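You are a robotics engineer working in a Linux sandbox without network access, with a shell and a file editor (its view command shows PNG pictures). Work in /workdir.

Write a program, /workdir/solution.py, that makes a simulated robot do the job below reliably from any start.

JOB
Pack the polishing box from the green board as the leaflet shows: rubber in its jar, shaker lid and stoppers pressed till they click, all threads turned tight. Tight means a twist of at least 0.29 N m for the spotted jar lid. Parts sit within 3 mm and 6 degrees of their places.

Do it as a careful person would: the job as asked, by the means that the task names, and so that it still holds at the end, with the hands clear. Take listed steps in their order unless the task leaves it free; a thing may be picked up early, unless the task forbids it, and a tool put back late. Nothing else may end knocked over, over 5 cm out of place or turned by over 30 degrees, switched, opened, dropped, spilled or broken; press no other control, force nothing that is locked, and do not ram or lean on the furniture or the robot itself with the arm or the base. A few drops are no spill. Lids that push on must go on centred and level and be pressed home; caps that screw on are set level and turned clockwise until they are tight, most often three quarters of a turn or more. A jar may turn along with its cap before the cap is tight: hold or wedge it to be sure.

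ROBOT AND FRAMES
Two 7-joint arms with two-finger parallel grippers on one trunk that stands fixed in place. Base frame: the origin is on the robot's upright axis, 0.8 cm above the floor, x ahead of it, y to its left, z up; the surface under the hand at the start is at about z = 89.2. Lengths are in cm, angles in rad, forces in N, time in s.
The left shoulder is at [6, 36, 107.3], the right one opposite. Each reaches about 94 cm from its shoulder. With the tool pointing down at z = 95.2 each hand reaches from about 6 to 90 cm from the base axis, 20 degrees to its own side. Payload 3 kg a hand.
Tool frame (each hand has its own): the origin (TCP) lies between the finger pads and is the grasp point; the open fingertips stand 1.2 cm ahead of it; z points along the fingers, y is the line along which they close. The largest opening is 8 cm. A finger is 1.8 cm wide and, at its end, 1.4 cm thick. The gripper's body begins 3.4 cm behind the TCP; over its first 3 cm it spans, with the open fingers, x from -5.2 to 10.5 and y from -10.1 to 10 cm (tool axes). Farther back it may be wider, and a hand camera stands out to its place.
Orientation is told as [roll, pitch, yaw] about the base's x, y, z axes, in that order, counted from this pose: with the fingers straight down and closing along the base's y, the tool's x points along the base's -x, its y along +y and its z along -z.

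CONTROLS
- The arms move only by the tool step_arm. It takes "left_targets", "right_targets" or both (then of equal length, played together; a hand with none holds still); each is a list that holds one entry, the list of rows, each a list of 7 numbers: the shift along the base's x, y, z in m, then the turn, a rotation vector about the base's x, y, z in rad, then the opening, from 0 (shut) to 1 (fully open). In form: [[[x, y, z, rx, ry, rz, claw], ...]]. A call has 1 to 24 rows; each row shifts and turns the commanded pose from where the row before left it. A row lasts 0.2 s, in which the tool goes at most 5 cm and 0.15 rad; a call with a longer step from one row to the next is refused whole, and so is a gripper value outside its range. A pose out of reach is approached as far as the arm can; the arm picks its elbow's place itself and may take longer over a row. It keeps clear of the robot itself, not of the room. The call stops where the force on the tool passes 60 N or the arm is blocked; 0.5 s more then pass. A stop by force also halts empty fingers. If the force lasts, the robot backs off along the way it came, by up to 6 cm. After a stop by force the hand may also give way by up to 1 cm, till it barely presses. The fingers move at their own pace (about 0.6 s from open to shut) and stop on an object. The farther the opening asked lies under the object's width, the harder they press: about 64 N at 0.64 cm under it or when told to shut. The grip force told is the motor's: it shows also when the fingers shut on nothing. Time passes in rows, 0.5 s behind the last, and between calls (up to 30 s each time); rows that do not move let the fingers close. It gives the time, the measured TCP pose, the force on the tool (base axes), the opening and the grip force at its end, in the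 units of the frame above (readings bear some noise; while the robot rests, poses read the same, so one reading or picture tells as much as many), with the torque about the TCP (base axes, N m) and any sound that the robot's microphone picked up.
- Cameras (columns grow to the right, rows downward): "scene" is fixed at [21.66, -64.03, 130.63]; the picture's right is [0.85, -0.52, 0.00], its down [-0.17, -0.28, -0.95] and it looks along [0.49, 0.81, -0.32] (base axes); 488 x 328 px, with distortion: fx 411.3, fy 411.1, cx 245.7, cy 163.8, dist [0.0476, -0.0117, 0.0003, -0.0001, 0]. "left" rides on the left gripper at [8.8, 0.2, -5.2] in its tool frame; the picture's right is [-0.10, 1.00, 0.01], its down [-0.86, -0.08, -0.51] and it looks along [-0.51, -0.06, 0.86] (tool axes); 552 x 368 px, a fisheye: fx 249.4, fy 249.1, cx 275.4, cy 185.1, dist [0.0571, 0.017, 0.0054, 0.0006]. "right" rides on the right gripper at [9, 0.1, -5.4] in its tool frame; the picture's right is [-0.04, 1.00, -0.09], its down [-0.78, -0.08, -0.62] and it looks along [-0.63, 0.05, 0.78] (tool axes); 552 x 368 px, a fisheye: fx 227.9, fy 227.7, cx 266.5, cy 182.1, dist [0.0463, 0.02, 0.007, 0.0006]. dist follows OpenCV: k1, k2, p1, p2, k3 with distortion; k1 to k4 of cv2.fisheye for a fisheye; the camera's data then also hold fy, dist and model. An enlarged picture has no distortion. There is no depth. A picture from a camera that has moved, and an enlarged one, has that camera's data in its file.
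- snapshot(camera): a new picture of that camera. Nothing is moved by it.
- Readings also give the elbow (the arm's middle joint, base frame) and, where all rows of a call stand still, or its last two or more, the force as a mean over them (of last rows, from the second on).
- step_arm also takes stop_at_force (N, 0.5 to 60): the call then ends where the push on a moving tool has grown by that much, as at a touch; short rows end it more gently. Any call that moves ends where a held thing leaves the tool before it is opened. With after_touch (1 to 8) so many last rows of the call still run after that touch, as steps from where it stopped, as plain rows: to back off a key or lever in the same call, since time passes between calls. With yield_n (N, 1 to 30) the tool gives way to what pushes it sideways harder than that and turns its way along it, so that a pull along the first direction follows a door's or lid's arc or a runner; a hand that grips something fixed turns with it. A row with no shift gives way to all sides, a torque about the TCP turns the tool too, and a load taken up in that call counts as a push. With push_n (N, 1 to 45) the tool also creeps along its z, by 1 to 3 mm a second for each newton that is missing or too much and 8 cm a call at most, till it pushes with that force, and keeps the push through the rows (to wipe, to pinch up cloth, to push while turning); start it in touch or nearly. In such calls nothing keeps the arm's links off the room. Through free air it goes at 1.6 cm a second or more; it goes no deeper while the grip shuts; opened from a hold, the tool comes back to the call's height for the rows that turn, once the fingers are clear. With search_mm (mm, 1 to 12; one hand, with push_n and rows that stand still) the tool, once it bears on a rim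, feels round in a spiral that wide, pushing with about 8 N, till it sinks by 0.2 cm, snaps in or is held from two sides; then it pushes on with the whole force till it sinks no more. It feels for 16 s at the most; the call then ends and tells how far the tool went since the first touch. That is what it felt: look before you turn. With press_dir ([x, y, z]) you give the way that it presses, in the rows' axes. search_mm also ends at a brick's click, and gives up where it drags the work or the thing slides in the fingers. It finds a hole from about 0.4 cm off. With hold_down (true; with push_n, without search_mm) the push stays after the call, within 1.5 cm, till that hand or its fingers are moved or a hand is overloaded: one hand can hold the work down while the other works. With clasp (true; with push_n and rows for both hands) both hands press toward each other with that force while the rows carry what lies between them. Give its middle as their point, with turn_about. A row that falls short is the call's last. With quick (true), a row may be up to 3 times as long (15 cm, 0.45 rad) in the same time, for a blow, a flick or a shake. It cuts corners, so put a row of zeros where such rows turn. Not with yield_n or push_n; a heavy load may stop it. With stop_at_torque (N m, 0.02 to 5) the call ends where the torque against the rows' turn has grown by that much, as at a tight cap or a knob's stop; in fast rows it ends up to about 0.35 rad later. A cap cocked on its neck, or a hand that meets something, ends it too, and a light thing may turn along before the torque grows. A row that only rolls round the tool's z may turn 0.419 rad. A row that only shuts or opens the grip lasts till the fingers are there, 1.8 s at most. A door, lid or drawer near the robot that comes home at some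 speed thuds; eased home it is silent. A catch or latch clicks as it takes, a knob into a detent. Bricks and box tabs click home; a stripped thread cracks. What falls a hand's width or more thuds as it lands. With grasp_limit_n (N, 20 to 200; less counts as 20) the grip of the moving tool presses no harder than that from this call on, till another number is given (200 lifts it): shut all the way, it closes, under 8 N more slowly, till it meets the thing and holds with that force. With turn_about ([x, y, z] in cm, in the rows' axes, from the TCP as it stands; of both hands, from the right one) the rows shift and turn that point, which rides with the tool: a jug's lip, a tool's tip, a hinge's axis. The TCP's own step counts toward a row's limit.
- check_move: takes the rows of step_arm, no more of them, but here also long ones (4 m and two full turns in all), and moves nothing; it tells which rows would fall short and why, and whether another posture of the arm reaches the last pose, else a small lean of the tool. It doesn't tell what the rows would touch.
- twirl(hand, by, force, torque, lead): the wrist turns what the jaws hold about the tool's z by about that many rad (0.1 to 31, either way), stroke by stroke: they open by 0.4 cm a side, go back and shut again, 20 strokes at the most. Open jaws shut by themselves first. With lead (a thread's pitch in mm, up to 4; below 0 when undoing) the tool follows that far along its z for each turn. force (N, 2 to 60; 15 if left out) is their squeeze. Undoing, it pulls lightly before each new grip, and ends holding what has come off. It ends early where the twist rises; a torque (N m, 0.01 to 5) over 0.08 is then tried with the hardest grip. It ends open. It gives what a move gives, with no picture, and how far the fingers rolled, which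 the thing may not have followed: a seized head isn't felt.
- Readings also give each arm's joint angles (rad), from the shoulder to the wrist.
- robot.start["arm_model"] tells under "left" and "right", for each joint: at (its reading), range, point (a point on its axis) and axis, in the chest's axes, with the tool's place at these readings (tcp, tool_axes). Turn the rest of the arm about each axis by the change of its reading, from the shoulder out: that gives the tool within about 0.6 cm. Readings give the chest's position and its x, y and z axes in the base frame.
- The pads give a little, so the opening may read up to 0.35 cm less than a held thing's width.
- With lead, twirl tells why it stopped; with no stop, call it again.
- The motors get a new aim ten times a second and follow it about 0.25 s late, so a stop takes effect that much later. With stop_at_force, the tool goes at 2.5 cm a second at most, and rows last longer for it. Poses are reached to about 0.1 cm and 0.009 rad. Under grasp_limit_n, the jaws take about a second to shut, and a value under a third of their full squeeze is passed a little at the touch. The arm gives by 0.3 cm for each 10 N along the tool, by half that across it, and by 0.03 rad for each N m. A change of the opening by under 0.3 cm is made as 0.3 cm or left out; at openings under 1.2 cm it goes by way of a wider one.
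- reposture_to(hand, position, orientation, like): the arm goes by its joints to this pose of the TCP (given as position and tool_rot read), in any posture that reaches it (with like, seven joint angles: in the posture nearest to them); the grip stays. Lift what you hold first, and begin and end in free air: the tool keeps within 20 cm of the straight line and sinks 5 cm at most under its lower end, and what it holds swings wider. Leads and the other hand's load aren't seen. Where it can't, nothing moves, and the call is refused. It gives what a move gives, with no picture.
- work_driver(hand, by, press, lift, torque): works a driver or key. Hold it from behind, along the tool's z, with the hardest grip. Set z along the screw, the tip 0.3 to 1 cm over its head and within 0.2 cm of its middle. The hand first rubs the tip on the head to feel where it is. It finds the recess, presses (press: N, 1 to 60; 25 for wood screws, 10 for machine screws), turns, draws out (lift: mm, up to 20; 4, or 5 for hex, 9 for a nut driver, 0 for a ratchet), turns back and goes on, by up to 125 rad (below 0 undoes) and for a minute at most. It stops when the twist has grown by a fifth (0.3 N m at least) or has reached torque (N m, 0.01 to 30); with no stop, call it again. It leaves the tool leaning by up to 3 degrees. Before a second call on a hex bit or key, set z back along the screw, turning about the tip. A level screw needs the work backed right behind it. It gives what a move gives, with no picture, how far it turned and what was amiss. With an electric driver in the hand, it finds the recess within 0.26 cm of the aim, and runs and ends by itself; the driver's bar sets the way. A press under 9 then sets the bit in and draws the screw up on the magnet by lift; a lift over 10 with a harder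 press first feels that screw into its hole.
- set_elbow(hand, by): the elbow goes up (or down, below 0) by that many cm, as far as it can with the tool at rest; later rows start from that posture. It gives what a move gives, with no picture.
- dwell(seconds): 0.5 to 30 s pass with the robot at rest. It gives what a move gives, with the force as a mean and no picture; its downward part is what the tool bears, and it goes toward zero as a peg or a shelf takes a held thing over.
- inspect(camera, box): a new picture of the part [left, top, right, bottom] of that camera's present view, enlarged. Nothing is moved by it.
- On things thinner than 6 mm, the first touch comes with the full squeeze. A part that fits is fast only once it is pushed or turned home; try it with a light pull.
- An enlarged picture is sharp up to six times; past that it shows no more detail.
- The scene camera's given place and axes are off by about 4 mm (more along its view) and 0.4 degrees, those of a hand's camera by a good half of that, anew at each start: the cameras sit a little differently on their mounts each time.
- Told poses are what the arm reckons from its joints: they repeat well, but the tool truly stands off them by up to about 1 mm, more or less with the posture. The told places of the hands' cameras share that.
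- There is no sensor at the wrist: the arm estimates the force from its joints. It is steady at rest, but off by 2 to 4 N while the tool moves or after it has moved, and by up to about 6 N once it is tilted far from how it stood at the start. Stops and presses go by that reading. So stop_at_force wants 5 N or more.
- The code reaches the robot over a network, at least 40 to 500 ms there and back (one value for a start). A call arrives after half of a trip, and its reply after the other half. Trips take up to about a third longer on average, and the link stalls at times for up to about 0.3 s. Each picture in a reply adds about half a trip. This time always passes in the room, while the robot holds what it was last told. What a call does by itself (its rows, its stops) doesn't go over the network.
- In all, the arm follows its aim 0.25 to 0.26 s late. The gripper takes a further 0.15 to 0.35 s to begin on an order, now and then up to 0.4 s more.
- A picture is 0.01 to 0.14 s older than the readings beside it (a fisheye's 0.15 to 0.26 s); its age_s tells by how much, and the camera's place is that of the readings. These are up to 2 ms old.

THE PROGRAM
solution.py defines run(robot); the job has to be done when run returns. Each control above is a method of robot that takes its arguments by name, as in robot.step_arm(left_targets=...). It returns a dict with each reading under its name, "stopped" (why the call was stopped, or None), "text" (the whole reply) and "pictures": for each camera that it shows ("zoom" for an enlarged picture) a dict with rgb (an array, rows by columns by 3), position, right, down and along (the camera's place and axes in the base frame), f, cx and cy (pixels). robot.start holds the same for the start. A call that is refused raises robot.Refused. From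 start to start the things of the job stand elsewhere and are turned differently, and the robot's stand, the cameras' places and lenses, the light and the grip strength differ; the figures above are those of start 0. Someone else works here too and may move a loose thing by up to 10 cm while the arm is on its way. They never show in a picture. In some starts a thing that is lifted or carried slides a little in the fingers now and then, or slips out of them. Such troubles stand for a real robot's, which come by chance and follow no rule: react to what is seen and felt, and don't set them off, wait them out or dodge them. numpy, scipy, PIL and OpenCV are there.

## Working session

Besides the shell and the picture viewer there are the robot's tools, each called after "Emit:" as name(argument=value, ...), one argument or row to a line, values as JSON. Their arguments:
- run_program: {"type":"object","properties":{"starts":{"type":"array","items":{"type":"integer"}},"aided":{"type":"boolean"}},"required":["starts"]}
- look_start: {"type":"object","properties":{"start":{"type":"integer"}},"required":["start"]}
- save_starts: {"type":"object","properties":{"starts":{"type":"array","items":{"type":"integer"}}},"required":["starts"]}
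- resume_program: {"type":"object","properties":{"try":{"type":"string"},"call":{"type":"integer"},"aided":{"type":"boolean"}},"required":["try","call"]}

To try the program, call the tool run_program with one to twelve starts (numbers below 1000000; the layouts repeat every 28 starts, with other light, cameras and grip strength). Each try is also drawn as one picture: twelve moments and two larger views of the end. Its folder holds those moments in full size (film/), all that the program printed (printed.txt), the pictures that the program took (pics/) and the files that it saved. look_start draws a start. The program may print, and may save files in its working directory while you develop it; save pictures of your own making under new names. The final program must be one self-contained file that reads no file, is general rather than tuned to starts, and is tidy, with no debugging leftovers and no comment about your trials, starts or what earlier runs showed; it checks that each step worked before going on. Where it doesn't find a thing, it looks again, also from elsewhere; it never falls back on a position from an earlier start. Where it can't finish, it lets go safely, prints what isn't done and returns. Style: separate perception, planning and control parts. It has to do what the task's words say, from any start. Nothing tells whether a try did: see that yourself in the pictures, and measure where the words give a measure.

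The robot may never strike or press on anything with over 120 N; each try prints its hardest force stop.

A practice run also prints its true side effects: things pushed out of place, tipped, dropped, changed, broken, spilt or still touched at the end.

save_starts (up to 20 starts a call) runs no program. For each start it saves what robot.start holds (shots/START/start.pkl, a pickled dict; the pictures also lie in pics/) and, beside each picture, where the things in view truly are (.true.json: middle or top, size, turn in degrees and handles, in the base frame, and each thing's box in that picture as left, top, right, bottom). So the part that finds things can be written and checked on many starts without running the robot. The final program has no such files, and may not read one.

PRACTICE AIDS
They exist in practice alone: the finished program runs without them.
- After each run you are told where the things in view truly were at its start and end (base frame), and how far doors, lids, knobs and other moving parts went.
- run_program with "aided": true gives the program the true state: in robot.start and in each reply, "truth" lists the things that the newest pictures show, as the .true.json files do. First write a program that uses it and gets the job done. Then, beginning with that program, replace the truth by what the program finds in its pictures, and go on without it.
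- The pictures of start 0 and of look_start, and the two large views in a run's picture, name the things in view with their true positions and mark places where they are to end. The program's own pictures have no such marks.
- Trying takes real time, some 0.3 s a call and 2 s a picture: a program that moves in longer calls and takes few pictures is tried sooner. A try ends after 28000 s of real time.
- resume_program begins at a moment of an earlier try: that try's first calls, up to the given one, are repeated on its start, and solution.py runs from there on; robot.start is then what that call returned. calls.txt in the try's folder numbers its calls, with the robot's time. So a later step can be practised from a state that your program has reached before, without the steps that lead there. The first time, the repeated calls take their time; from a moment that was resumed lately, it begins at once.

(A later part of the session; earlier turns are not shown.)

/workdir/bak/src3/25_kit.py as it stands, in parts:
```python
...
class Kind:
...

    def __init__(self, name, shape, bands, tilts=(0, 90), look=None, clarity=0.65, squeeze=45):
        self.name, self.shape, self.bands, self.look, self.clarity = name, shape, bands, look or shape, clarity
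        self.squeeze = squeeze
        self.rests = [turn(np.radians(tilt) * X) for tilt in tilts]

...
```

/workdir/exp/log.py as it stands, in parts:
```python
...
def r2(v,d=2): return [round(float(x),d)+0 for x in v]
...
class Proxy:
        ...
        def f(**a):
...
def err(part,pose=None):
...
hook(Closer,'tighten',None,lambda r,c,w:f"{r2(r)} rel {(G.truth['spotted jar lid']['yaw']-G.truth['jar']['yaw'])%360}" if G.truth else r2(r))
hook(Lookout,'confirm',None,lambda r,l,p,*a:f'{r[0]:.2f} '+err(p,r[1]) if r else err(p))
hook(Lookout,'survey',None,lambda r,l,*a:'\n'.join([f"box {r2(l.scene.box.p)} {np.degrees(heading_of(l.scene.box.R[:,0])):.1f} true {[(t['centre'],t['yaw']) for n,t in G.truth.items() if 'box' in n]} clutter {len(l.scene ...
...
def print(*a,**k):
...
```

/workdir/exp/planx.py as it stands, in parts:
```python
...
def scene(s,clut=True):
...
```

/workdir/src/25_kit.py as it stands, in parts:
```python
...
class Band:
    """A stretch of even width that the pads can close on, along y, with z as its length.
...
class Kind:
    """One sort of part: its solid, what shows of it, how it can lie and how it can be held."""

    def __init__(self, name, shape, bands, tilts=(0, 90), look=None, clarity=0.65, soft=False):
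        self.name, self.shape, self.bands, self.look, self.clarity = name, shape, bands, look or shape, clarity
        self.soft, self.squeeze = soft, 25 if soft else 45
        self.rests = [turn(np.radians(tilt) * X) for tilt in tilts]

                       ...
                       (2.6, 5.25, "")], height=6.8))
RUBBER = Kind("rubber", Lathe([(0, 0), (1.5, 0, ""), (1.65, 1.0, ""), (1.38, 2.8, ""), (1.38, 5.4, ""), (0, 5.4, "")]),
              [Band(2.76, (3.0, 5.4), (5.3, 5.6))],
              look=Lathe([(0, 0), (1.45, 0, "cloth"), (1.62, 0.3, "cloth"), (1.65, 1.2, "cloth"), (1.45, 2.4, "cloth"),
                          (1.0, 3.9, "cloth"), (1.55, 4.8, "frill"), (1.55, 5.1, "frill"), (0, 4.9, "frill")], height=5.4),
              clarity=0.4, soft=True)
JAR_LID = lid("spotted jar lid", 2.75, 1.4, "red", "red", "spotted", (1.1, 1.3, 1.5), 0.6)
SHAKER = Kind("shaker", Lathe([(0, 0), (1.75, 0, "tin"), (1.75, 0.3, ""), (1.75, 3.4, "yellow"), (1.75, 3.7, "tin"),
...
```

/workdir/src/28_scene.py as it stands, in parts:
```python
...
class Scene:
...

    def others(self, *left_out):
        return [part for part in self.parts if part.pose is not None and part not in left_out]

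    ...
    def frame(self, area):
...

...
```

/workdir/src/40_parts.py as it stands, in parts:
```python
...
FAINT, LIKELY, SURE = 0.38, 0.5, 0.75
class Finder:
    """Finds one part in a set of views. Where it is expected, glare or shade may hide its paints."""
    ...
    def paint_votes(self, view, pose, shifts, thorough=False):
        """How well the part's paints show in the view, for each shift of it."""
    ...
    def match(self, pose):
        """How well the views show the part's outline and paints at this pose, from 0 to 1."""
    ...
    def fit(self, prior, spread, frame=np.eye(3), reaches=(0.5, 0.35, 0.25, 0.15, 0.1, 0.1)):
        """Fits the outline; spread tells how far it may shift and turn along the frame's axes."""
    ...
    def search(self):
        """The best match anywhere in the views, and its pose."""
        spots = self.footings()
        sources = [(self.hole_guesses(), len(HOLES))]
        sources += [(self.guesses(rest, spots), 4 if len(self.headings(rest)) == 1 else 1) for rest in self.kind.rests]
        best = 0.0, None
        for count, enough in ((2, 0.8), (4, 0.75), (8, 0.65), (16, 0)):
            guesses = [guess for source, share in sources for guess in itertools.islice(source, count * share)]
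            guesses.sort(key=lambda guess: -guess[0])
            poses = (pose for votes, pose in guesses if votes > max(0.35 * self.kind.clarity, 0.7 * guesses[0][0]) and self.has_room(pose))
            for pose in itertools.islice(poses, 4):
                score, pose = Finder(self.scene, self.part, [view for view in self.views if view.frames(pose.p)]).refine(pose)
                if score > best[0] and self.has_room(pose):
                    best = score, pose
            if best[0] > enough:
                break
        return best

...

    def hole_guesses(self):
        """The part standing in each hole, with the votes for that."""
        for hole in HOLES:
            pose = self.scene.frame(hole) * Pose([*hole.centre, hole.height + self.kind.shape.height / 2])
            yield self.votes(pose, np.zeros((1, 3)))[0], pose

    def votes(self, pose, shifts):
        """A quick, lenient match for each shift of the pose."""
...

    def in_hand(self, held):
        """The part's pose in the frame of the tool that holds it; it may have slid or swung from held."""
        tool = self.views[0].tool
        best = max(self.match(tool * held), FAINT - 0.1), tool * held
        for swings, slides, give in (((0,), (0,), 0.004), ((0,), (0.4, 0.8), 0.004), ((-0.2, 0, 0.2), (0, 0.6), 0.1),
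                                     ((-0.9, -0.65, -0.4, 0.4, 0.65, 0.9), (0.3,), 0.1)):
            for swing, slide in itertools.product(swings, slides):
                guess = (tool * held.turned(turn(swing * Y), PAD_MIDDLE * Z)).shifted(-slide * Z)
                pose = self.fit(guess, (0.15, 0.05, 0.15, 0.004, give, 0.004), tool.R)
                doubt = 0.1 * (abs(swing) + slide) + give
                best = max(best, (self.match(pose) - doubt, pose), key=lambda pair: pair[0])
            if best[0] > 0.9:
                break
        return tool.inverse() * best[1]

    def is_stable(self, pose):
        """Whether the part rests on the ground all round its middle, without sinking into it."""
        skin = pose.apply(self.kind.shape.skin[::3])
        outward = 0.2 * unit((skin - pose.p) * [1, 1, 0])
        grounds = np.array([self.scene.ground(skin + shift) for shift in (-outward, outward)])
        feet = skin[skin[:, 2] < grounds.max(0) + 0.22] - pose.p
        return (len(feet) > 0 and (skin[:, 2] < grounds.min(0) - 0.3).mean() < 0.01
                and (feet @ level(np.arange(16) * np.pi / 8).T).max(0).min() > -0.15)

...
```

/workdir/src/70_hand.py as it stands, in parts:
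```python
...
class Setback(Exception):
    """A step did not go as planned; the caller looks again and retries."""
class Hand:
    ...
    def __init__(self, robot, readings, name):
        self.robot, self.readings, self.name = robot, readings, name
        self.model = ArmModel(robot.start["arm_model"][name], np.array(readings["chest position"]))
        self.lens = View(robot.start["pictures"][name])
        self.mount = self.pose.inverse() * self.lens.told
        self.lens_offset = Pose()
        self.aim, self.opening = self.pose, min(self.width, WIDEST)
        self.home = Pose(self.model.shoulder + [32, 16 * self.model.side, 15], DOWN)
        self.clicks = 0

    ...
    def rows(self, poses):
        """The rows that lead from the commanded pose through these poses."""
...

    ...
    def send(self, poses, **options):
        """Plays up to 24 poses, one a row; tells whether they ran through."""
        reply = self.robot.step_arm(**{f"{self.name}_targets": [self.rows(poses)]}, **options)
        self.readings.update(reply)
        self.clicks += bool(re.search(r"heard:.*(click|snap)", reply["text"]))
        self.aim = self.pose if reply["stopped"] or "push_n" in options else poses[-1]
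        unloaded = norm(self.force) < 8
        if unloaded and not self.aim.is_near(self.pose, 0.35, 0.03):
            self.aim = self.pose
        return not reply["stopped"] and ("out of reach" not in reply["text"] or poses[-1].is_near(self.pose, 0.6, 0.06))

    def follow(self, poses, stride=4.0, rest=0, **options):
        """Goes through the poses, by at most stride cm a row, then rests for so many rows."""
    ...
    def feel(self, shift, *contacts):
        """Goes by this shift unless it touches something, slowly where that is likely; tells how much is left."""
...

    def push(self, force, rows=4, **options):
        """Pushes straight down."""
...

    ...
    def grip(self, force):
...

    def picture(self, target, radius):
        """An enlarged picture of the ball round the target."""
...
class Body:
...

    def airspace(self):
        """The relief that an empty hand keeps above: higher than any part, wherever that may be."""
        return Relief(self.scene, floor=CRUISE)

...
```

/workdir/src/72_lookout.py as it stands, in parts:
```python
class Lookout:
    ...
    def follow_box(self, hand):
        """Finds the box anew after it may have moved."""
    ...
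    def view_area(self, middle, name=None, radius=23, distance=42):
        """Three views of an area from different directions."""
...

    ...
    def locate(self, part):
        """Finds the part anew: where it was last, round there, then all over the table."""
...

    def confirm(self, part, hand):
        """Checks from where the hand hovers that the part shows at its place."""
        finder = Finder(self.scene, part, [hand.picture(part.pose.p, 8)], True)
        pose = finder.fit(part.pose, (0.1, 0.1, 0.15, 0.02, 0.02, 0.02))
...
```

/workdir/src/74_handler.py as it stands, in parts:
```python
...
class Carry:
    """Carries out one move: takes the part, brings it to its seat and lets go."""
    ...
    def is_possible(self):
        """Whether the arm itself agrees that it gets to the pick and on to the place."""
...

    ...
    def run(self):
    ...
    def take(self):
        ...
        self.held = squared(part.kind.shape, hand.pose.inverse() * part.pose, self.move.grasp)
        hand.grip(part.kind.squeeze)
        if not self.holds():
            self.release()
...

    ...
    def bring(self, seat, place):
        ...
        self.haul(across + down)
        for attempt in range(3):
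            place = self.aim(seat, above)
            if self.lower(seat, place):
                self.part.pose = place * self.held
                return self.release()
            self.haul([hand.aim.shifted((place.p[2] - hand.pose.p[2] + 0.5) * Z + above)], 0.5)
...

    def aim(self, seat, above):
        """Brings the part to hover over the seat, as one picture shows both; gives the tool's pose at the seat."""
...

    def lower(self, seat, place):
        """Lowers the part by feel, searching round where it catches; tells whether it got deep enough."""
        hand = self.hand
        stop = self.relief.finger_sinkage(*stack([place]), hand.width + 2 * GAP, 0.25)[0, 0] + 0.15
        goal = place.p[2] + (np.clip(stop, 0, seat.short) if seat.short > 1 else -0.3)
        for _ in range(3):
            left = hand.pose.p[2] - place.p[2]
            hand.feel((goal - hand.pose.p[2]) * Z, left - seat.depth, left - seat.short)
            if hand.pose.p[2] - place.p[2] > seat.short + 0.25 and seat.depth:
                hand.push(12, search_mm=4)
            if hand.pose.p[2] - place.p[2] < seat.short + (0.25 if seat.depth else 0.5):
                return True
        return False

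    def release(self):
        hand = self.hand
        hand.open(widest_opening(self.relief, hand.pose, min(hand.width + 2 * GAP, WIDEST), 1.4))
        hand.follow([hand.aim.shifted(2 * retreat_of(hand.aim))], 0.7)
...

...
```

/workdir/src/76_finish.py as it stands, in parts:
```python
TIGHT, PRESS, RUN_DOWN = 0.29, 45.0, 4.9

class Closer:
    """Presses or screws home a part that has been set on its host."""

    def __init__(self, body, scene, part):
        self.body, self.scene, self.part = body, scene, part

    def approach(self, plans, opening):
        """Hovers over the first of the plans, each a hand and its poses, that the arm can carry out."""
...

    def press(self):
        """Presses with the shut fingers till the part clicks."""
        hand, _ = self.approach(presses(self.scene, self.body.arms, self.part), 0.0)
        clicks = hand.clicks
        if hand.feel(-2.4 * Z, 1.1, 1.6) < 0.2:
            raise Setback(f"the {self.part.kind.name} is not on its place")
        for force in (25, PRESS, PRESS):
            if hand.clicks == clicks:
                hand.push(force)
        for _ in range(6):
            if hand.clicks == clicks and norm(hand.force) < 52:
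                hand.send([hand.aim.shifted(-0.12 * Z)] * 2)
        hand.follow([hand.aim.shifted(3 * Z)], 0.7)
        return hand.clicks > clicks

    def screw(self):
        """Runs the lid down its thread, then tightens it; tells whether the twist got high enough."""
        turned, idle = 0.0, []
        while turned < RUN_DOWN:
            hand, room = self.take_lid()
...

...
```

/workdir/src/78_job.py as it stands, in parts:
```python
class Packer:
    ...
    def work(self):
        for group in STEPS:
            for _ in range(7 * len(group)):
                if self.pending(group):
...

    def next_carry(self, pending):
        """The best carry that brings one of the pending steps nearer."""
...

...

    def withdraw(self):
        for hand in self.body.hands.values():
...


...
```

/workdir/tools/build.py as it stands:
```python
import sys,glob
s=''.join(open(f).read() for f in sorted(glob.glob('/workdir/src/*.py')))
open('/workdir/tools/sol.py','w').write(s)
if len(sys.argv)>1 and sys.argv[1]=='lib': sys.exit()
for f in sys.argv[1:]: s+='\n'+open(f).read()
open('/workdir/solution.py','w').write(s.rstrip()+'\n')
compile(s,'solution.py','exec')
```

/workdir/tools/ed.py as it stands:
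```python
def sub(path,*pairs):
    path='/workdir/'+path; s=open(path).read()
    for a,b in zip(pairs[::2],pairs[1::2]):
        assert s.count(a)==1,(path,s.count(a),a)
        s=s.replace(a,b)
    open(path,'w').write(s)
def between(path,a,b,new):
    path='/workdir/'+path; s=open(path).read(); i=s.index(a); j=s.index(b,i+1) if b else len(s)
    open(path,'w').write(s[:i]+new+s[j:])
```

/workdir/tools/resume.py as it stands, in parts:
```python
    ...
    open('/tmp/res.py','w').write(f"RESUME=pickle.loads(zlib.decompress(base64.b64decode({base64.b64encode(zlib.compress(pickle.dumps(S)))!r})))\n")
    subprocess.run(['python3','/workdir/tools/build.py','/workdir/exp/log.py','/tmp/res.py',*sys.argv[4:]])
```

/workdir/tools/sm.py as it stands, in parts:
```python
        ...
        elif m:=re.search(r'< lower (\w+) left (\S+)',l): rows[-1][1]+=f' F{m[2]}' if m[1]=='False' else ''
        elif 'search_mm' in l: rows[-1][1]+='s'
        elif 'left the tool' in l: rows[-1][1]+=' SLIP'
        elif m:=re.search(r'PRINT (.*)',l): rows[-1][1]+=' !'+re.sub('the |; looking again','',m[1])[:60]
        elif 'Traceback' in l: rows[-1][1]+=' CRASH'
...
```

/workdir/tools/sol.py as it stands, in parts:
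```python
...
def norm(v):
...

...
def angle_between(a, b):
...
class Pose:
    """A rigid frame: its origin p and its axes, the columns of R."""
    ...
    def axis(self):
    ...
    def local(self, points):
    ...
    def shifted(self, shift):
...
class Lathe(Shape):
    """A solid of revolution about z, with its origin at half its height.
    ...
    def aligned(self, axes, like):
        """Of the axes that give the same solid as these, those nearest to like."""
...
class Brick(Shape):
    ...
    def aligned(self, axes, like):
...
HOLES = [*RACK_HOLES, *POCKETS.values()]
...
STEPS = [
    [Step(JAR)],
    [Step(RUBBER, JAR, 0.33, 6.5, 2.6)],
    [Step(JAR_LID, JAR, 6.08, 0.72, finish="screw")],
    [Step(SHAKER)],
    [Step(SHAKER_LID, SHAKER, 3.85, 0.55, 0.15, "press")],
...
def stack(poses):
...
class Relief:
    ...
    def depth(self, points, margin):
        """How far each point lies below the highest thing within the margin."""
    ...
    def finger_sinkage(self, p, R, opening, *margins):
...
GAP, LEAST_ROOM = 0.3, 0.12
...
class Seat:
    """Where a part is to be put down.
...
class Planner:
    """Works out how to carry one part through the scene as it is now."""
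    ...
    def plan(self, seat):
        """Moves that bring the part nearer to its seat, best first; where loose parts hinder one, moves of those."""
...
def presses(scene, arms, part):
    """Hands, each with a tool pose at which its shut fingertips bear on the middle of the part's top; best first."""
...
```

```bash
cd /workdir && ls bak && diff -rq src bak/src3; cat > /tmp/e.py <<'EOF'
from ed import *
between('src/25_kit.py','RUBBER = Kind','JAR_LID = lid','''RUBBER = Kind("rubber", Lathe([(0, 0), (1.5, 0, ""), (1.65, 1.0, ""), (1.38, 2.8, ""), (1.38, 5.4, ""), (0, 5.4, "")]),
              [Band(2.76, (3.0, 5.4), (5.3, 5.6))],
              look=Lathe([(0, 0), (1.45, 0, "cloth"), (1.62, 0.3, "cloth"), (1.65, 1.2, "cloth"), (1.45, 2.4, "cloth"),
                          (1.0, 3.9, "cloth"), (1.55, 4.8, "frill"), (1.55, 5.1, "frill"), (0, 4.9, "frill")], height=5.4),
              clarity=0.4, soft=True)
''')
sub('src/25_kit.py','clarity=0.65, squeeze=45):','clarity=0.65, soft=False):','self.squeeze = squeeze','self.soft, self.squeeze = soft, 25 if soft else 45')
EOF
./py /tmp/e.py; ./py tools/build.py lib; grep -n "rubber" runs/018_start[1456]/log.txt runs/017*/log.txt | grep -E "run|regard|confirm" | cut -c1-190 | head -50
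```

```text
src0
src1
src2
src3
runs/018_start1/log.txt:37: > locate rubber: [72.09, 32.96, 91.79] tilt 0 err [-0.21, -0.14, -0.01] true tilt 0
runs/018_start1/log.txt:44: < locate rubber: [72.09, 33.02, 91.79] tilt 0 err [-0.21, -0.08, -0.01] true tilt 0
runs/018_start1/log.txt:56:rubber: [72.09, 33.02, 91.79] tilt 0 err [-0.21, -0.08, -0.01] true tilt 0
runs/018_start1/log.txt:90:> advance =========== ['rubber'] call 79 t 155 cpu 35
runs/018_start1/log.txt:91: > run rubber: [72.09, 33.02, 91.79] tilt 0 err [-0.21, -0.08, -0.01] true tilt 0 left leans [0, 0] w 2.76 at [0.0, 0.0, 2.95] cost 3.8 to [62.84, 7.37, 95.53] SEA
runs/018_start1/log.txt:99:  < take rubber: [72.17, 33.01, 91.8] tilt 0 err [-0.03, -0.09, 0.0] true tilt 0
runs/018_start1/log.txt:100:  88 172s l8 [72.16, 33.04, 100.25] [0.0, 0.0, -1.57] F [0.0, -1.0, 0.0] Mz -0.07 w 2.69   rubber@[72.3, 33.1, 97.2] y-25.0 t1
runs/018_start1/log.txt:102:  < regard rubber: [72.09, 32.74, 97.06] tilt 0 err [-0.21, -0.36, -0.14] true tilt 1 match 0.51
runs/018_start1/log.txt:103:  90 176s l19 [62.77, 7.72, 107.4] [0.0, 0.0, -1.28] F [-1.0, 1.0, 0.0] Mz 0.05 w 2.69   rubber@[62.9, 7.8, 104.4] y-9.0 t0
runs/018_start1/log.txt:105:  < regard rubber: [62.78, 7.41, 104.21] tilt 0 err [-0.12, -0.39, -0.19] true tilt 0 match 0.12
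runs/018_start1/log.txt:107:  92 178s l4 [62.81, 7.68, 106.17] [0.0, 0.0, -1.28] F [-1.0, 0.0, 2.0] Mz 0.14 w 2.69   rubber@[62.9, 7.8, 103.1] y-9.0 t0
runs/018_start1/log.txt:109:  < regard rubber: [62.82, 7.37, 102.98] tilt 0 err [-0.08, -0.43, -0.12] true tilt 0 match 0.13
runs/018_start1/log.txt:112:   94 184s l24 [62.86, 7.76, 101.04] [0.0, 0.0, -1.28] F [0.0, -1.0, 1.0] Mz 0.0 w 2.69 {'stop_at_force': 6.0}  rubber@[63.0, 7.9, 98.0] y-9.0 t0
runs/018_start1/log.txt:113:   95 185s l2 [62.86, 7.75, 100.58] [0.0, 0.0, -1.28] F [0.0, -2.0, 1.0] Mz 0.19 w 2.69 {'stop_at_force': 6.0}  rubber@[63.0, 7.9, 97.6] y-9.0 t0
runs/018_start1/log.txt:115:  96 187s l2 [62.85, 7.75, 100.58] [0.0, 0.0, -1.28] F [0.0, -2.0, 1.0] Mz 0.19 w 4.72   rubber@[63.0, 7.6, 95.6] y-4.0 t0
runs/018_start1/log.txt:118: < run rubber: [62.83, 7.38, 95.53] tilt 0 err [-0.17, -0.22, -0.07] true tilt 0
runs/018_start1/log.txt:120: < confirm 0.12 rubber: [62.88, 7.43, 95.47] tilt 0 err [-0.12, -0.17, -0.13] true tilt 0
runs/018_start1/log.txt:150:   121 228s l4 [62.75, 7.21, 100.33] [0.01, 0.38, -0.58] F [0.0, 0.0, 3.0] Mz 0.13 w 5.49 {'push_n': 12, 'search_mm': 4} the left tool went since the first touch:
runs/018_start1/log.txt:163: 132 245s l8 [62.98, 7.25, 100.11] [-0.01, 0.0, 0.3] F [-3.0, 2.0, 21.0] Mz -0.01 w 5.42 {'push_n': 20}  rubber@[63.0, 7.4, 95.6] y-8.0 t0
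runs/018_start1/log.txt:178: 148 279s l6 [62.95, 7.25, 100.21] [0.0, 0.0, 0.45] F [-3.0, -1.0, 19.0] Mz 0.18 w 5.46 {'push_n': 20}  rubber@[63.1, 7.2, 95.6] y-68.0 t0
runs/018_start1/log.txt:188: 158 292s l2 [62.9, 7.11, 100.16] [0.01, -0.02, -0.75] F [3.0, 6.0, 44.0] Mz 0.06 w 5.46 {'push_n': 45}  rubber@[62.9, 7.0, 95.6] y-124.0 t0
runs/018_start1/log.txt:198: 168 304s l6 [62.78, 7.01, 100.1] [0.02, 0.0, -1.64] F [2.0, 12.0, 45.0] Mz 0.27 w 5.49 {'push_n': 45}  rubber@[62.7, 7.0, 95.6] y-175.0 t0
runs/018_start1/log.txt:207: 177 315s l6 [62.56, 6.74, 100.13] [0.01, 0.02, -2.23] F [9.0, 18.0, 43.0] Mz 0.49 w 5.49 {'push_n': 45}  rubber@[62.6, 6.9, 95.7] y152.0 t3 baize work board@[63.
runs/018_start1/log.txt:208: 178 317s l6 [62.44, 6.79, 100.07] [0.0, 0.02, -2.53] F [4.0, 20.0, 46.0] Mz 0.4 w 5.49 {'push_n': 45}  rubber@[62.5, 7.0, 95.6] y135.0 t2 spotted jar lid@[62.6, 
runs/018_start1/log.txt:209: 179 318s l4 [61.95, 6.3, 100.21] [0.0, 0.01, -2.55] F [3.0, 5.0, 5.0] Mz -0.02 w 5.49 {'push_n': 6.0}  jar@[62.4, 6.7, 96.1] y-38.0 t8 rubber@[62.3, 6.7, 95.8] y
runs/018_start1/log.txt:210: 180 320s l2 [61.96, 6.32, 100.21] [0.0, 0.01, -2.55] F [-3.0, 0.0, 0.0] Mz -0.06 w 7.07   jar@[62.7, 6.9, 95.8] y-37.0 t0 rubber@[62.6, 7.0, 95.6] y137.0 t0 spot
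runs/018_start1/log.txt:241: 212 379s l14 [63.04, 6.81, 100.21] [-0.01, -0.01, -0.57] F [1.0, -6.0, 45.0] Mz 0.17 w 5.39 {'push_n': 45, 'stop_at_torque': 0.6}  jar@[62.7, 7.1, 95.8] y-141.0 
runs/018_start1/log.txt:255: 227 406s l4 [62.96, 7.3, 100.21] [0.0, 0.0, 1.25] F [-6.0, 3.0, 41.0] Mz -0.02 w 5.46 {'push_n': 45}  jar@[62.9, 7.0, 95.8] y-175.0 t0 rubber@[62.9, 7.0, 95.6] y
runs/018_start1/log.txt:261: 233 412s l2 [62.83, 7.08, 100.22] [-0.01, -0.01, 1.26] F [5.0, 16.0, 46.0] Mz 0.14 w 5.46 {'push_n': 45}  rubber@[62.8, 6.8, 95.6] y0.0 t1
runs/018_start1/log.txt:278: 250 432s l2 [62.77, 6.82, 100.26] [-0.02, -0.02, 1.07] F [3.0, 18.0, 46.0] Mz -0.08 w 5.46 {'push_n': 45}  rubber@[62.8, 6.6, 95.6] y-11.0 t2 fitted polishing bo
runs/018_start1/log.txt:295: 267 454s l2 [62.79, 6.55, 100.26] [-0.02, -0.04, 0.46] F [9.0, 18.0, 46.0] Mz 0.16 w 5.46 {'push_n': 45}  rubber@[62.7, 6.4, 95.7] y-46.0 t2
runs/018_start1/log.txt:306: 278 473s l14 [62.84, 6.09, 100.11] [0.0, -0.04, -0.71] F [11.0, 17.0, 44.0] Mz 0.32 w 5.46 {'push_n': 45, 'stop_at_torque': 0.7}  rubber@[62.7, 6.2, 95.6] y-113.
runs/018_start1/log.txt:307: 279 474s l4 [62.22, 5.57, 100.13] [-0.01, -0.03, -0.72] F [3.0, 3.0, 7.0] Mz 0.02 w 5.46 {'push_n': 6.0}  jar@[62.0, 5.8, 95.9] y72.0 t0 rubber@[62.0, 5.7, 95.6]
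runs/018_start1/log.txt:430:  367 764s l5 [59.75, 1.22, 99.6] [-0.01, 0.27, -1.28] F [-1.0, 1.0, 0.0] Mz 0.19 w 3.15   jar@[62.1, 6.0, 95.8] y73.0 t0 rubber@[62.1, 5.9, 95.6] y-112.0 t0 shak
runs/018_start1/log.txt:442:   376 807s l4 [59.62, 1.32, 98.57] [0.0, 0.27, -1.32] F [-1.0, -3.0, 10.0] Mz 0.05 w 3.15 {'push_n': 12, 'search_mm': 4} the left tool went since the first touch
runs/018_start1/log.txt:462:   390 872s l4 [59.6, 1.41, 98.53] [0.0, 0.26, -1.37] F [2.0, 0.0, 9.0] Mz 0.19 w 3.15 {'push_n': 12, 'search_mm': 4} the left tool went since the first touch: [0
runs/018_start1/log.txt:482:   404 952s l4 [59.72, 1.63, 98.48] [0.01, 0.27, -1.4] F [0.0, 1.0, 7.0] Mz -0.04 w 3.15 {'push_n': 12, 'search_mm': 4} the left tool went since the first touch: 
runs/018_start1/log.txt:562:   462 1145s l4 [59.39, 1.31, 98.57] [0.0, 0.36, -1.29] F [0.0, -2.0, 5.0] Mz 0.05 w 3.15 {'push_n': 12, 'search_mm': 4} the left tool went since the first touch:
runs/018_start1/log.txt:665:   533 1382s l4 [59.5, 1.28, 98.5] [0.01, 0.37, -1.29] F [1.0, -1.0, 8.0] Mz 0.03 w 3.15 {'push_n': 12, 'search_mm': 4} the left tool went since the first touch: 
runs/018_start1/log.txt:746:   590 1590s l4 [59.32, 1.41, 98.53] [0.01, 0.27, -1.29] F [-1.0, 0.0, 8.0] Mz 0.08 w 3.15 {'push_n': 12, 'search_mm': 4} the left tool went since the first touch
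runs/018_start1/log.txt:765:   603 1654s l4 [59.42, 1.53, 98.49] [0.0, 0.26, -1.29] F [0.0, -1.0, 7.0] Mz 0.11 w 3.15 {'push_n': 12, 'search_mm': 4} the left tool went since the first touch:
runs/018_start1/log.txt:845:   659 1827s l4 [59.38, 1.44, 98.58] [0.0, 0.27, -1.28] F [-2.0, -2.0, 9.0] Mz -0.01 w 3.15 {'push_n': 12, 'search_mm': 4} the left tool went since the first touc
runs/018_start1/log.txt:849:  662 1847s l6 [59.25, 1.65, 99.8] [0.0, 0.26, -1.29] F [-1.0, 0.0, -2.0] Mz -0.14 w 3.15   jar@[62.2, 6.3, 95.9] y-23.0 t2 rubber@[61.9, 6.2, 95.7] y156.0 t2 sha
runs/018_start1/log.txt:853:  664 1849s l3 [59.71, 1.25, 99.55] [0.0, 0.27, -1.28] F [0.0, 1.0, 1.0] Mz -0.01 w 3.15   jar@[62.3, 6.2, 95.8] y-20.0 t0 rubber@[62.0, 6.1, 95.6] y159.0 t0 shak
runs/018_start1/log.txt:864:   672 1908s l4 [59.28, 1.48, 98.51] [0.0, 0.26, -1.28] F [-1.0, -2.0, 8.0] Mz -0.01 w 3.15 {'push_n': 12, 'search_mm': 4} the left tool went since the first touc
runs/018_start1/log.txt:880:   682 1968s l4 [59.41, 1.49, 98.49] [0.0, 0.26, -1.27] F [1.0, -1.0, 7.0] Mz 0.02 w 3.15 {'push_n': 12, 'search_mm': 4} the left tool went since the first touch:
runs/018_start1/log.txt:882:  683 1970s l6 [59.31, 1.59, 99.66] [0.0, 0.26, -1.28] F [0.0, -1.0, 0.0] Mz 0.0 w 3.15   jar@[62.2, 6.3, 95.9] y98.0 t1 rubber@[62.3, 6.2, 95.6] y-82.0 t1 shaker
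runs/018_start1/log.txt:977:  750 2170s l3 [59.79, 1.01, 99.58] [0.0, 0.37, -1.29] F [-1.0, -1.0, 2.0] Mz -0.07 w 3.15   rubber@[62.5, 6.3, 95.6] y-48.0 t0 shaker@[59.7, 1.3, 98.1] y-29.0 t1
runs/018_start4/log.txt:36: > locate rubber: [80.33, 28.21, 90.87] tilt 83 err [-0.17, 0.01, -0.23] true tilt 88
runs/018_start4/log.txt:43: < locate rubber: [80.29, 28.21, 91.19] tilt 90 err [-0.21, 0.01, 0.09] true tilt 88
```

```bash
cd /workdir && cat > /tmp/e.py <<'EOF'
from ed import *
# scene: seats
sub('src/28_scene.py','''    def others(self, *left_out):''','''    def is_seated(self, step, pose):
        """Whether a part at this pose sits where the step puts it; the rubber may lie anyhow in its jar."""
        place = self.box * step.place
        shift = abs(place.local(pose.p))
        if step.kind.soft:
            return norm(shift) < 2
        tilt = angle_between(step.kind.shape.aligned(pose.R, place.R)[:, 2], Z)
        return norm(shift[:2]) < 0.45 and shift[2] < 0.4 and tilt < 0.12

    def others(self, *left_out):''')
sub('src/40_parts.py','''sources = [(self.hole_guesses(), len(HOLES))]''','''sources = [(self.seat_guesses(), len(HOLES))]''',
'''    def hole_guesses(self):
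        """The part standing in each hole, with the votes for that."""
        for hole in HOLES:
            pose = self.scene.frame(hole) * Pose([*hole.centre, hole.height + self.kind.shape.height / 2])
            yield self.votes(pose, np.zeros((1, 3)))[0], pose
''','''    def seat_guesses(self):
        """The part standing in each hole and on each of its hosts, with the votes for that."""
        poses = [self.scene.frame(hole) * Pose([*hole.centre, hole.height + self.kind.shape.height / 2]) for hole in HOLES]
        for pose in poses + [self.scene.box * step.place for step in self.hosted]:
            yield self.votes(pose, np.zeros((1, 3)))[0], pose

    @cached_property
    def hosted(self):
        """The steps that put such a part on one that is packed."""
        hosts = [part.kind for part in self.scene.parts if part.packed]
        return [step for step in sum(STEPS, []) if step.kind is self.kind and step.host in hosts]
''',
'''        """Whether the part rests on the ground all round its middle, without sinking into it."""
''','''        """Whether the part rests on its host, or on the ground all round its middle without sinking into it."""
        if any(self.scene.is_seated(step, pose) for step in self.hosted):
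            return True
''',
'''        tool = self.views[0].tool
        best = max''','''        if self.kind.soft:
            return held
        tool = self.views[0].tool
        best = max''',
'''    def in_hand(self, held):''','''    def shows_in(self, seat):
        """Whether the views show the part down in the seat, not missing or caught on its rim."""
        if self.kind.soft:
            return np.mean([self.paint_votes(view, seat.pose, np.zeros((1, 3))) for view in self.views]) > 0.3
        seated, caught = (self.match(self.fit(seat.pose.shifted(rise * Z), (0.1, 0.1, 0.1, 0.02, 0.02, 0.02))) for rise in (0, seat.depth))
        return seated > max(caught, LIKELY)

    def in_hand(self, held):''')
sub('src/70_hand.py','self.clicks = 0','self.clicked = False','self.clicks += bool','self.clicked |= bool',
'''    def airspace(self):''','''    def heard_click(self):
        """Whether something has clicked since this was last asked."""
        heard = any(hand.clicked for hand in self.hands.values())
        for hand in self.hands.values():
            hand.clicked = False
        return heard

    def airspace(self):''')
between('src/72_lookout.py','    def confirm(self',None,'''    def confirm(self, part, seat):
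        """Checks by eye that a part that was felt to go into its seat is there; else finds where it is."""
        hand = self.body.working
        if Finder(self.scene, part, [hand.picture(seat.pose.p, 8)], True).shows_in(seat):
            return
        views = self.view_area(seat.pose.p, hand.name, 13, 30)
        if not Finder(self.scene, part, views, True).shows_in(seat):
            score, pose = Finder(self.scene, part, views).search()
            part.pose = pose if score > LIKELY else part.pose
''')
sub('src/74_handler.py','''        hand.grip(part.kind.squeeze)
''','''        hand.grip(part.kind.squeeze)
''','''                self.part.pose = place * self.held
''','''                self.part.pose = Pose(seat.pose.p, place.R @ self.held.R) if seat.step is None else seat.pose
''','''        for attempt in range(3):
''','''        self.body.heard_click()
        for _ in range(3):
''')
between('src/74_handler.py','    def lower(self','    def release','''    def lower(self, seat, place):
        """Lowers the part by feel, searching round where it catches; tells whether it came to bear at the right depth."""
        hand = self.hand
        if self.part.kind.soft and seat.step:
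            stop = self.relief.finger_sinkage(*stack([place]), hand.width + 2 * GAP, 0.25)[0, 0] + 0.15
            return hand.feel((place.p[2] + np.clip(stop, 0, seat.short) - hand.pose.p[2]) * Z, 0.9) < 1
        for _ in range(3):
            left = hand.pose.p[2] - place.p[2]
            if hand.feel(-(left + 0.8) * Z, left - seat.depth, left - seat.short, left + 0.4) < 0.15:
                return False
            if hand.pose.p[2] - place.p[2] > seat.short + 0.25 and seat.depth:
                hand.push(12, search_mm=4)
            if hand.pose.p[2] - place.p[2] < seat.short + (0.25 if seat.depth else 0.5):
                return hand.pose.p[2] - place.p[2] > -0.65
        return False

''')
between('src/76_finish.py','class Closer','    def approach','''class Closer:
    """Presses or screws home a part that has been set on its host."""

    def __init__(self, body, scene, part):
        self.body, self.scene, self.part = body, scene, part

''')
between('src/76_finish.py','    def press(self)','    def screw','''    def press(self):
        """Presses with the shut fingers till the part has clicked."""
        hand, _ = self.approach(presses(self.scene, self.body.arms, self.part), 0.0)
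        if hand.feel(-2.4 * Z, 1.1, 1.6) < 0.2:
            raise Setback(f"the {self.part.kind.name} is not on its place")
        clicked = False
        for force in (25, PRESS, PRESS, *[None] * 6):
            if clicked or norm(hand.force) > 52:
                break
            if force:
                hand.push(force)
            else:
                hand.send([hand.aim.shifted(-0.12 * Z)] * 2)
            clicked = self.body.heard_click()
        hand.follow([hand.aim.shifted(3 * Z)], 0.7)
        if not clicked:
            raise Setback(f"the {self.part.kind.name} did not click")

''')
sub('src/76_finish.py','''then tightens it; tells whether the twist got high enough."""''','''then tightens it till the twist is high enough."""''',
'''                return True
        return False
''','''                return
        raise Setback(f"the {self.part.kind.name} did not get tight")
''')
between('src/78_job.py','    def next_carry','    def withdraw','''    def next_carry(self, pairs):
        """The best carry that brings the part of one of these pairs nearer to the place of its step."""
        for step, part in sorted(pairs, key=lambda pair: -round(pair[1].pose.axis[2])):
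            seat = Seat(self.scene.box * step.place, step.depth, step.short, step)
            for move in itertools.islice(Planner(self.scene, self.body.arms, part).plan(seat), 40):
                carry = Carry(self.body, self.scene, move)
                if carry.is_possible():
                    return carry
        raise Setback(f"no way was found to fetch the {pairs[0][1].kind.name}")

    def advance(self, pending):
        """Finishes a step whose part is in its place, or else carries a part."""
        pairs = [(step, part) for step in pending for part in self.scene.parts if part.kind is step.kind and not part.packed]
        for step, part in pairs:
            if self.scene.is_seated(step, part.pose):
                return self.attempt(part, lambda: self.finish(step, part))
        carry = self.next_carry(pairs)
        self.attempt(carry.part, lambda: self.carry_out(carry))

    def attempt(self, part, action):
        try:
            action()
        except Shifted as setback:
            print(f"Planning anew: {setback}.")
        except Setback as setback:
            print(f"Looking again: {setback}.")
            self.lookout.follow_box(self.body.working)
            self.lookout.locate(part)

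    def carry_out(self, carry):
        carry.run()
        if carry.move.seat.step:
            self.lookout.confirm(carry.part, carry.move.seat)
        else:
            self.lookout.locate(carry.part)

    def finish(self, step, part):
        """Closes the part if it is a lid or a stopper, and ticks off its step."""
        part.pose = self.scene.box * step.place
        if step.finish:
            getattr(Closer(self.body, self.scene, part), step.finish)()
        part.packed = True
        self.done.append(step)
        if step.finish == "screw":
            self.lookout.follow_box(self.body.working)

''')
sub('exp/log.py',"lambda r,l,p,*a:f'{r[0]:.2f} '+err(p,r[1]) if r else err(p))","lambda r,l,p,*a:err(p))\nhook(Finder,'shows_in',None,lambda r,f,s:f'{r} '+str(r2([f.match(f.fit(s.pose.shifted(z*Z),(.1,.1,.1,.02,.02,.02))) for z in (0,s.depth)])))")
sub('tools/sm.py',"re.sub('the |; looking again','',m[1])","re.sub('the |Looking again: |Planning anew: ','',m[1])",
"        elif 'search_mm' in l","        elif 'shows_in False' in l: rows[-1][1]+='?'\n        elif 'search_mm' in l")
EOF
./py /tmp/e.py; ./py tools/build.py exp/log.py; (./py exp/det.py > /tmp/det.txt 2>&1; tail -30 /tmp/det.txt | cut -c1-200)
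```

```text
1:[ 0.1 23.7] spirit .96/.00 oil 1.01/.00 polish .89/.00 jar lid .91/.00 block 1.09/.00 stick .87/.00 shaker .90/.00 jar 1.10/.00 shaker  .95/.00 brush .87/.00 rubber .78/.00 stopper 1.09/.00 stopper 
2:[-0.  23.8] spirit 1.02/.00 oil 1.05/.00 polish .83/.00 jar lid .98/.00 block 1.07/.00 stick 1.10/.00 shaker .81/.00 jar 1.13/.00 shaker  .85/.00 brush .94/.00 rubber 1.13/.00 stopper 1.16/.00 stopp
3:[ 0.  23.7] spirit .87/.00 oil 1.16/.00 polish .78/.00 jar lid .91/.00 block 1.19/.00 stick .88/.00 shaker .83/.00 jar 1.06/.00 shaker  .95/.00 brush .95/.00 rubber .72/.00 stopper 1.10/.00 stopper 
4:[ 0.4 23.7] spirit 1.11/.00 oil 1.06/.00 polish .87/.00 jar lid .92/.00 block .92/.00 stick 1.09/.00 shaker .80/.00 jar 1.17/.00 shaker  .87/.00 brush .76/.00 rubber .59/.00 !!e0.48 t81/88 stopper .
5:[ 0.2 23.8] spirit .97/.00 oil 1.05/.00 polish .82/.00 jar lid .98/.00 block 1.18/.00 stick .80/.00 shaker .86/.00 jar 1.14/.00 shaker  .89/.00 brush .87/.00 rubber .83/.00 stopper .93/.00 stopper .
6:[-0.1 23.8] spirit .85/.00 oil 1.08/.00 polish .83/.00 jar lid .95/.00 block 1.21/.00 stick 1.14/.00 shaker .84/.00 jar .82/.00 shaker  .95/.00 brush .78/.00 rubber 1.07/.00 stopper .90/.00 stopper 
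7:[-0.1 24.1] spirit .85/.00 oil .81/.00 polish .74/.00 jar lid 1.02/.00 block 1.00/.00 stick .92/.00 shaker .75/.00 jar 1.04/.00 shaker  1.04/.00 brush .64/.00 rubber .97/.00 stopper .95/.00 stopper 
8:[-0.  23.7] spirit 1.06/.00 oil 1.05/.00 polish .88/.00 jar lid .81/.00 block 1.20/.00 stick .89/.00 shaker .95/.00 jar 1.25/.00 shaker  .99/.00 brush .80/.00 rubber .57/.00 stopper .85/.00 stopper 
9:[ 1.1 23.8] spirit .97/.00 oil 1.14/.00 polish .87/.00 jar lid .92/.00 block 1.05/.00 stick .98/.00 shaker .89/.00 jar 1.05/.00 shaker  .89/.00 brush .87/.00 rubber .87/.00 stopper .90/.00 stopper .
10:[-0.2 23.9] spirit .92/.00 oil 1.06/.00 polish .87/.00 jar lid .93/.00 block 1.14/.00 stick .80/.00 shaker .62/.00 jar 1.01/.00 shaker  .84/.00 brush .97/.00 rubber 1.02/.00 stopper 1.01/.00 stoppe
11:[ 0.1 23.6] spirit .95/.00 oil 1.03/.00 polish .93/.00 jar lid .68/.00 block 1.16/.00 stick .88/.00 shaker .78/.00 jar 1.01/.00 shaker  .86/.00 brush .77/.00 rubber .95/.00 stopper 1.06/.00 stopper
12:[ 0.  23.8] spirit 1.03/.00 oil 1.02/.00 polish .82/.00 jar lid .91/.00 block 1.21/.00 stick .95/.00 shaker .65/.00 jar 1.04/.00 shaker  .86/.00 brush .95/.00 rubber 1.12/.00 stopper 1.13/.00 stopp
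13:[ 0.1 23.7] spirit 1.02/.00 oil 1.11/.00 polish .79/.00 jar lid .90/.00 block 1.05/.00 stick .95/.00 shaker .99/.00 jar 1.13/.00 shaker  .91/.00 brush .84/.00 rubber .90/.00 stopper 1.07/.00 stoppe
14:[ 0.  23.6] spirit 1.02/.00 oil .83/.00 polish .89/.00 jar lid .92/.00 block 1.05/.00 stick .83/.00 shaker .83/.00 jar 1.11/.00 shaker  .93/.00 brush .83/.00 rubber .59/.00 stopper .93/.00 stopper 
15:[ 0.1 23.7] spirit .86/.00 oil 1.01/.00 polish .76/.00 jar lid 1.01/.00 block 1.20/.00 stick 1.08/.00 shaker .83/.00 jar 1.13/.00 shaker  .86/.00 brush .79/.00 !!rubber none 0.47 stopper .89/.00 !!
16:[ 0.2 23.6] spirit .87/.00 oil 1.09/.00 polish .89/.00 jar lid .85/.00 block 1.14/.00 stick .84/.00 shaker .79/.00 jar .90/.00 shaker  .95/.00 brush .83/.00 rubber .69/.00 stopper 1.07/.00 stopper 
17:[-0.  23.7] spirit 1.03/.00 oil .93/.00 polish .93/.00 jar lid .88/.00 block 1.22/.00 stick 1.19/.00 shaker .81/.00 jar 1.01/.00 shaker  .95/.00 brush .86/.00 rubber 1.05/.00 stopper 1.19/.00 stopp
18:[ 0.1 23.8] spirit .91/.00 oil .99/.00 polish .78/.00 jar lid .89/.00 block 1.15/.00 stick .93/.00 shaker .81/.00 jar .99/.00 shaker  .89/.00 brush .87/.00 rubber .91/.00 stopper .86/.00 stopper .8
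19:[-0.  23.8] spirit .94/.00 oil .91/.00 polish .83/.00 jar lid .94/.00 block 1.15/.00 stick .82/.00 shaker .79/.00 jar .89/.00 shaker  .90/.00 brush .80/.00 rubber 1.16/.00 stopper 1.04/.00 stopper 
21:[-0.1 23.9] spirit .81/.00 oil .99/.00 polish .74/.00 jar lid 1.03/.00 block 1.14/.00 stick .98/.00 shaker .95/.00 jar 1.18/.00 shaker  .71/.00 brush .89/.00 rubber 1.02/.00 stopper .86/.00 stopper
26:[ 0.1 23.7] spirit 1.05/.00 oil 1.10/.00 polish 1.06/.00 jar lid .82/.00 block 1.19/.00 stick .91/.00 shaker .94/.00 jar .96/.00 shaker  .82/.00 brush .80/.00 !!rubber none 0.49 stopper 1.06/.00 st
28:[-2.  23.8] spirit 1.00/.00 oil 1.11/.00 polish .86/.00 jar lid 1.00/.00 block 1.12/.00 stick .97/.00 shaker .80/.00 jar 1.18/.00 shaker  .90/.00 brush .84/.00 rubber .86/.00 stopper 1.19/.00 stopp
```

```bash
cd /workdir && sed -i 's/range(7 \* len(group))/range(10 * len(group))/' src/78_job.py && ./py tools/build.py exp/log.py
```

```text
(no output)
```

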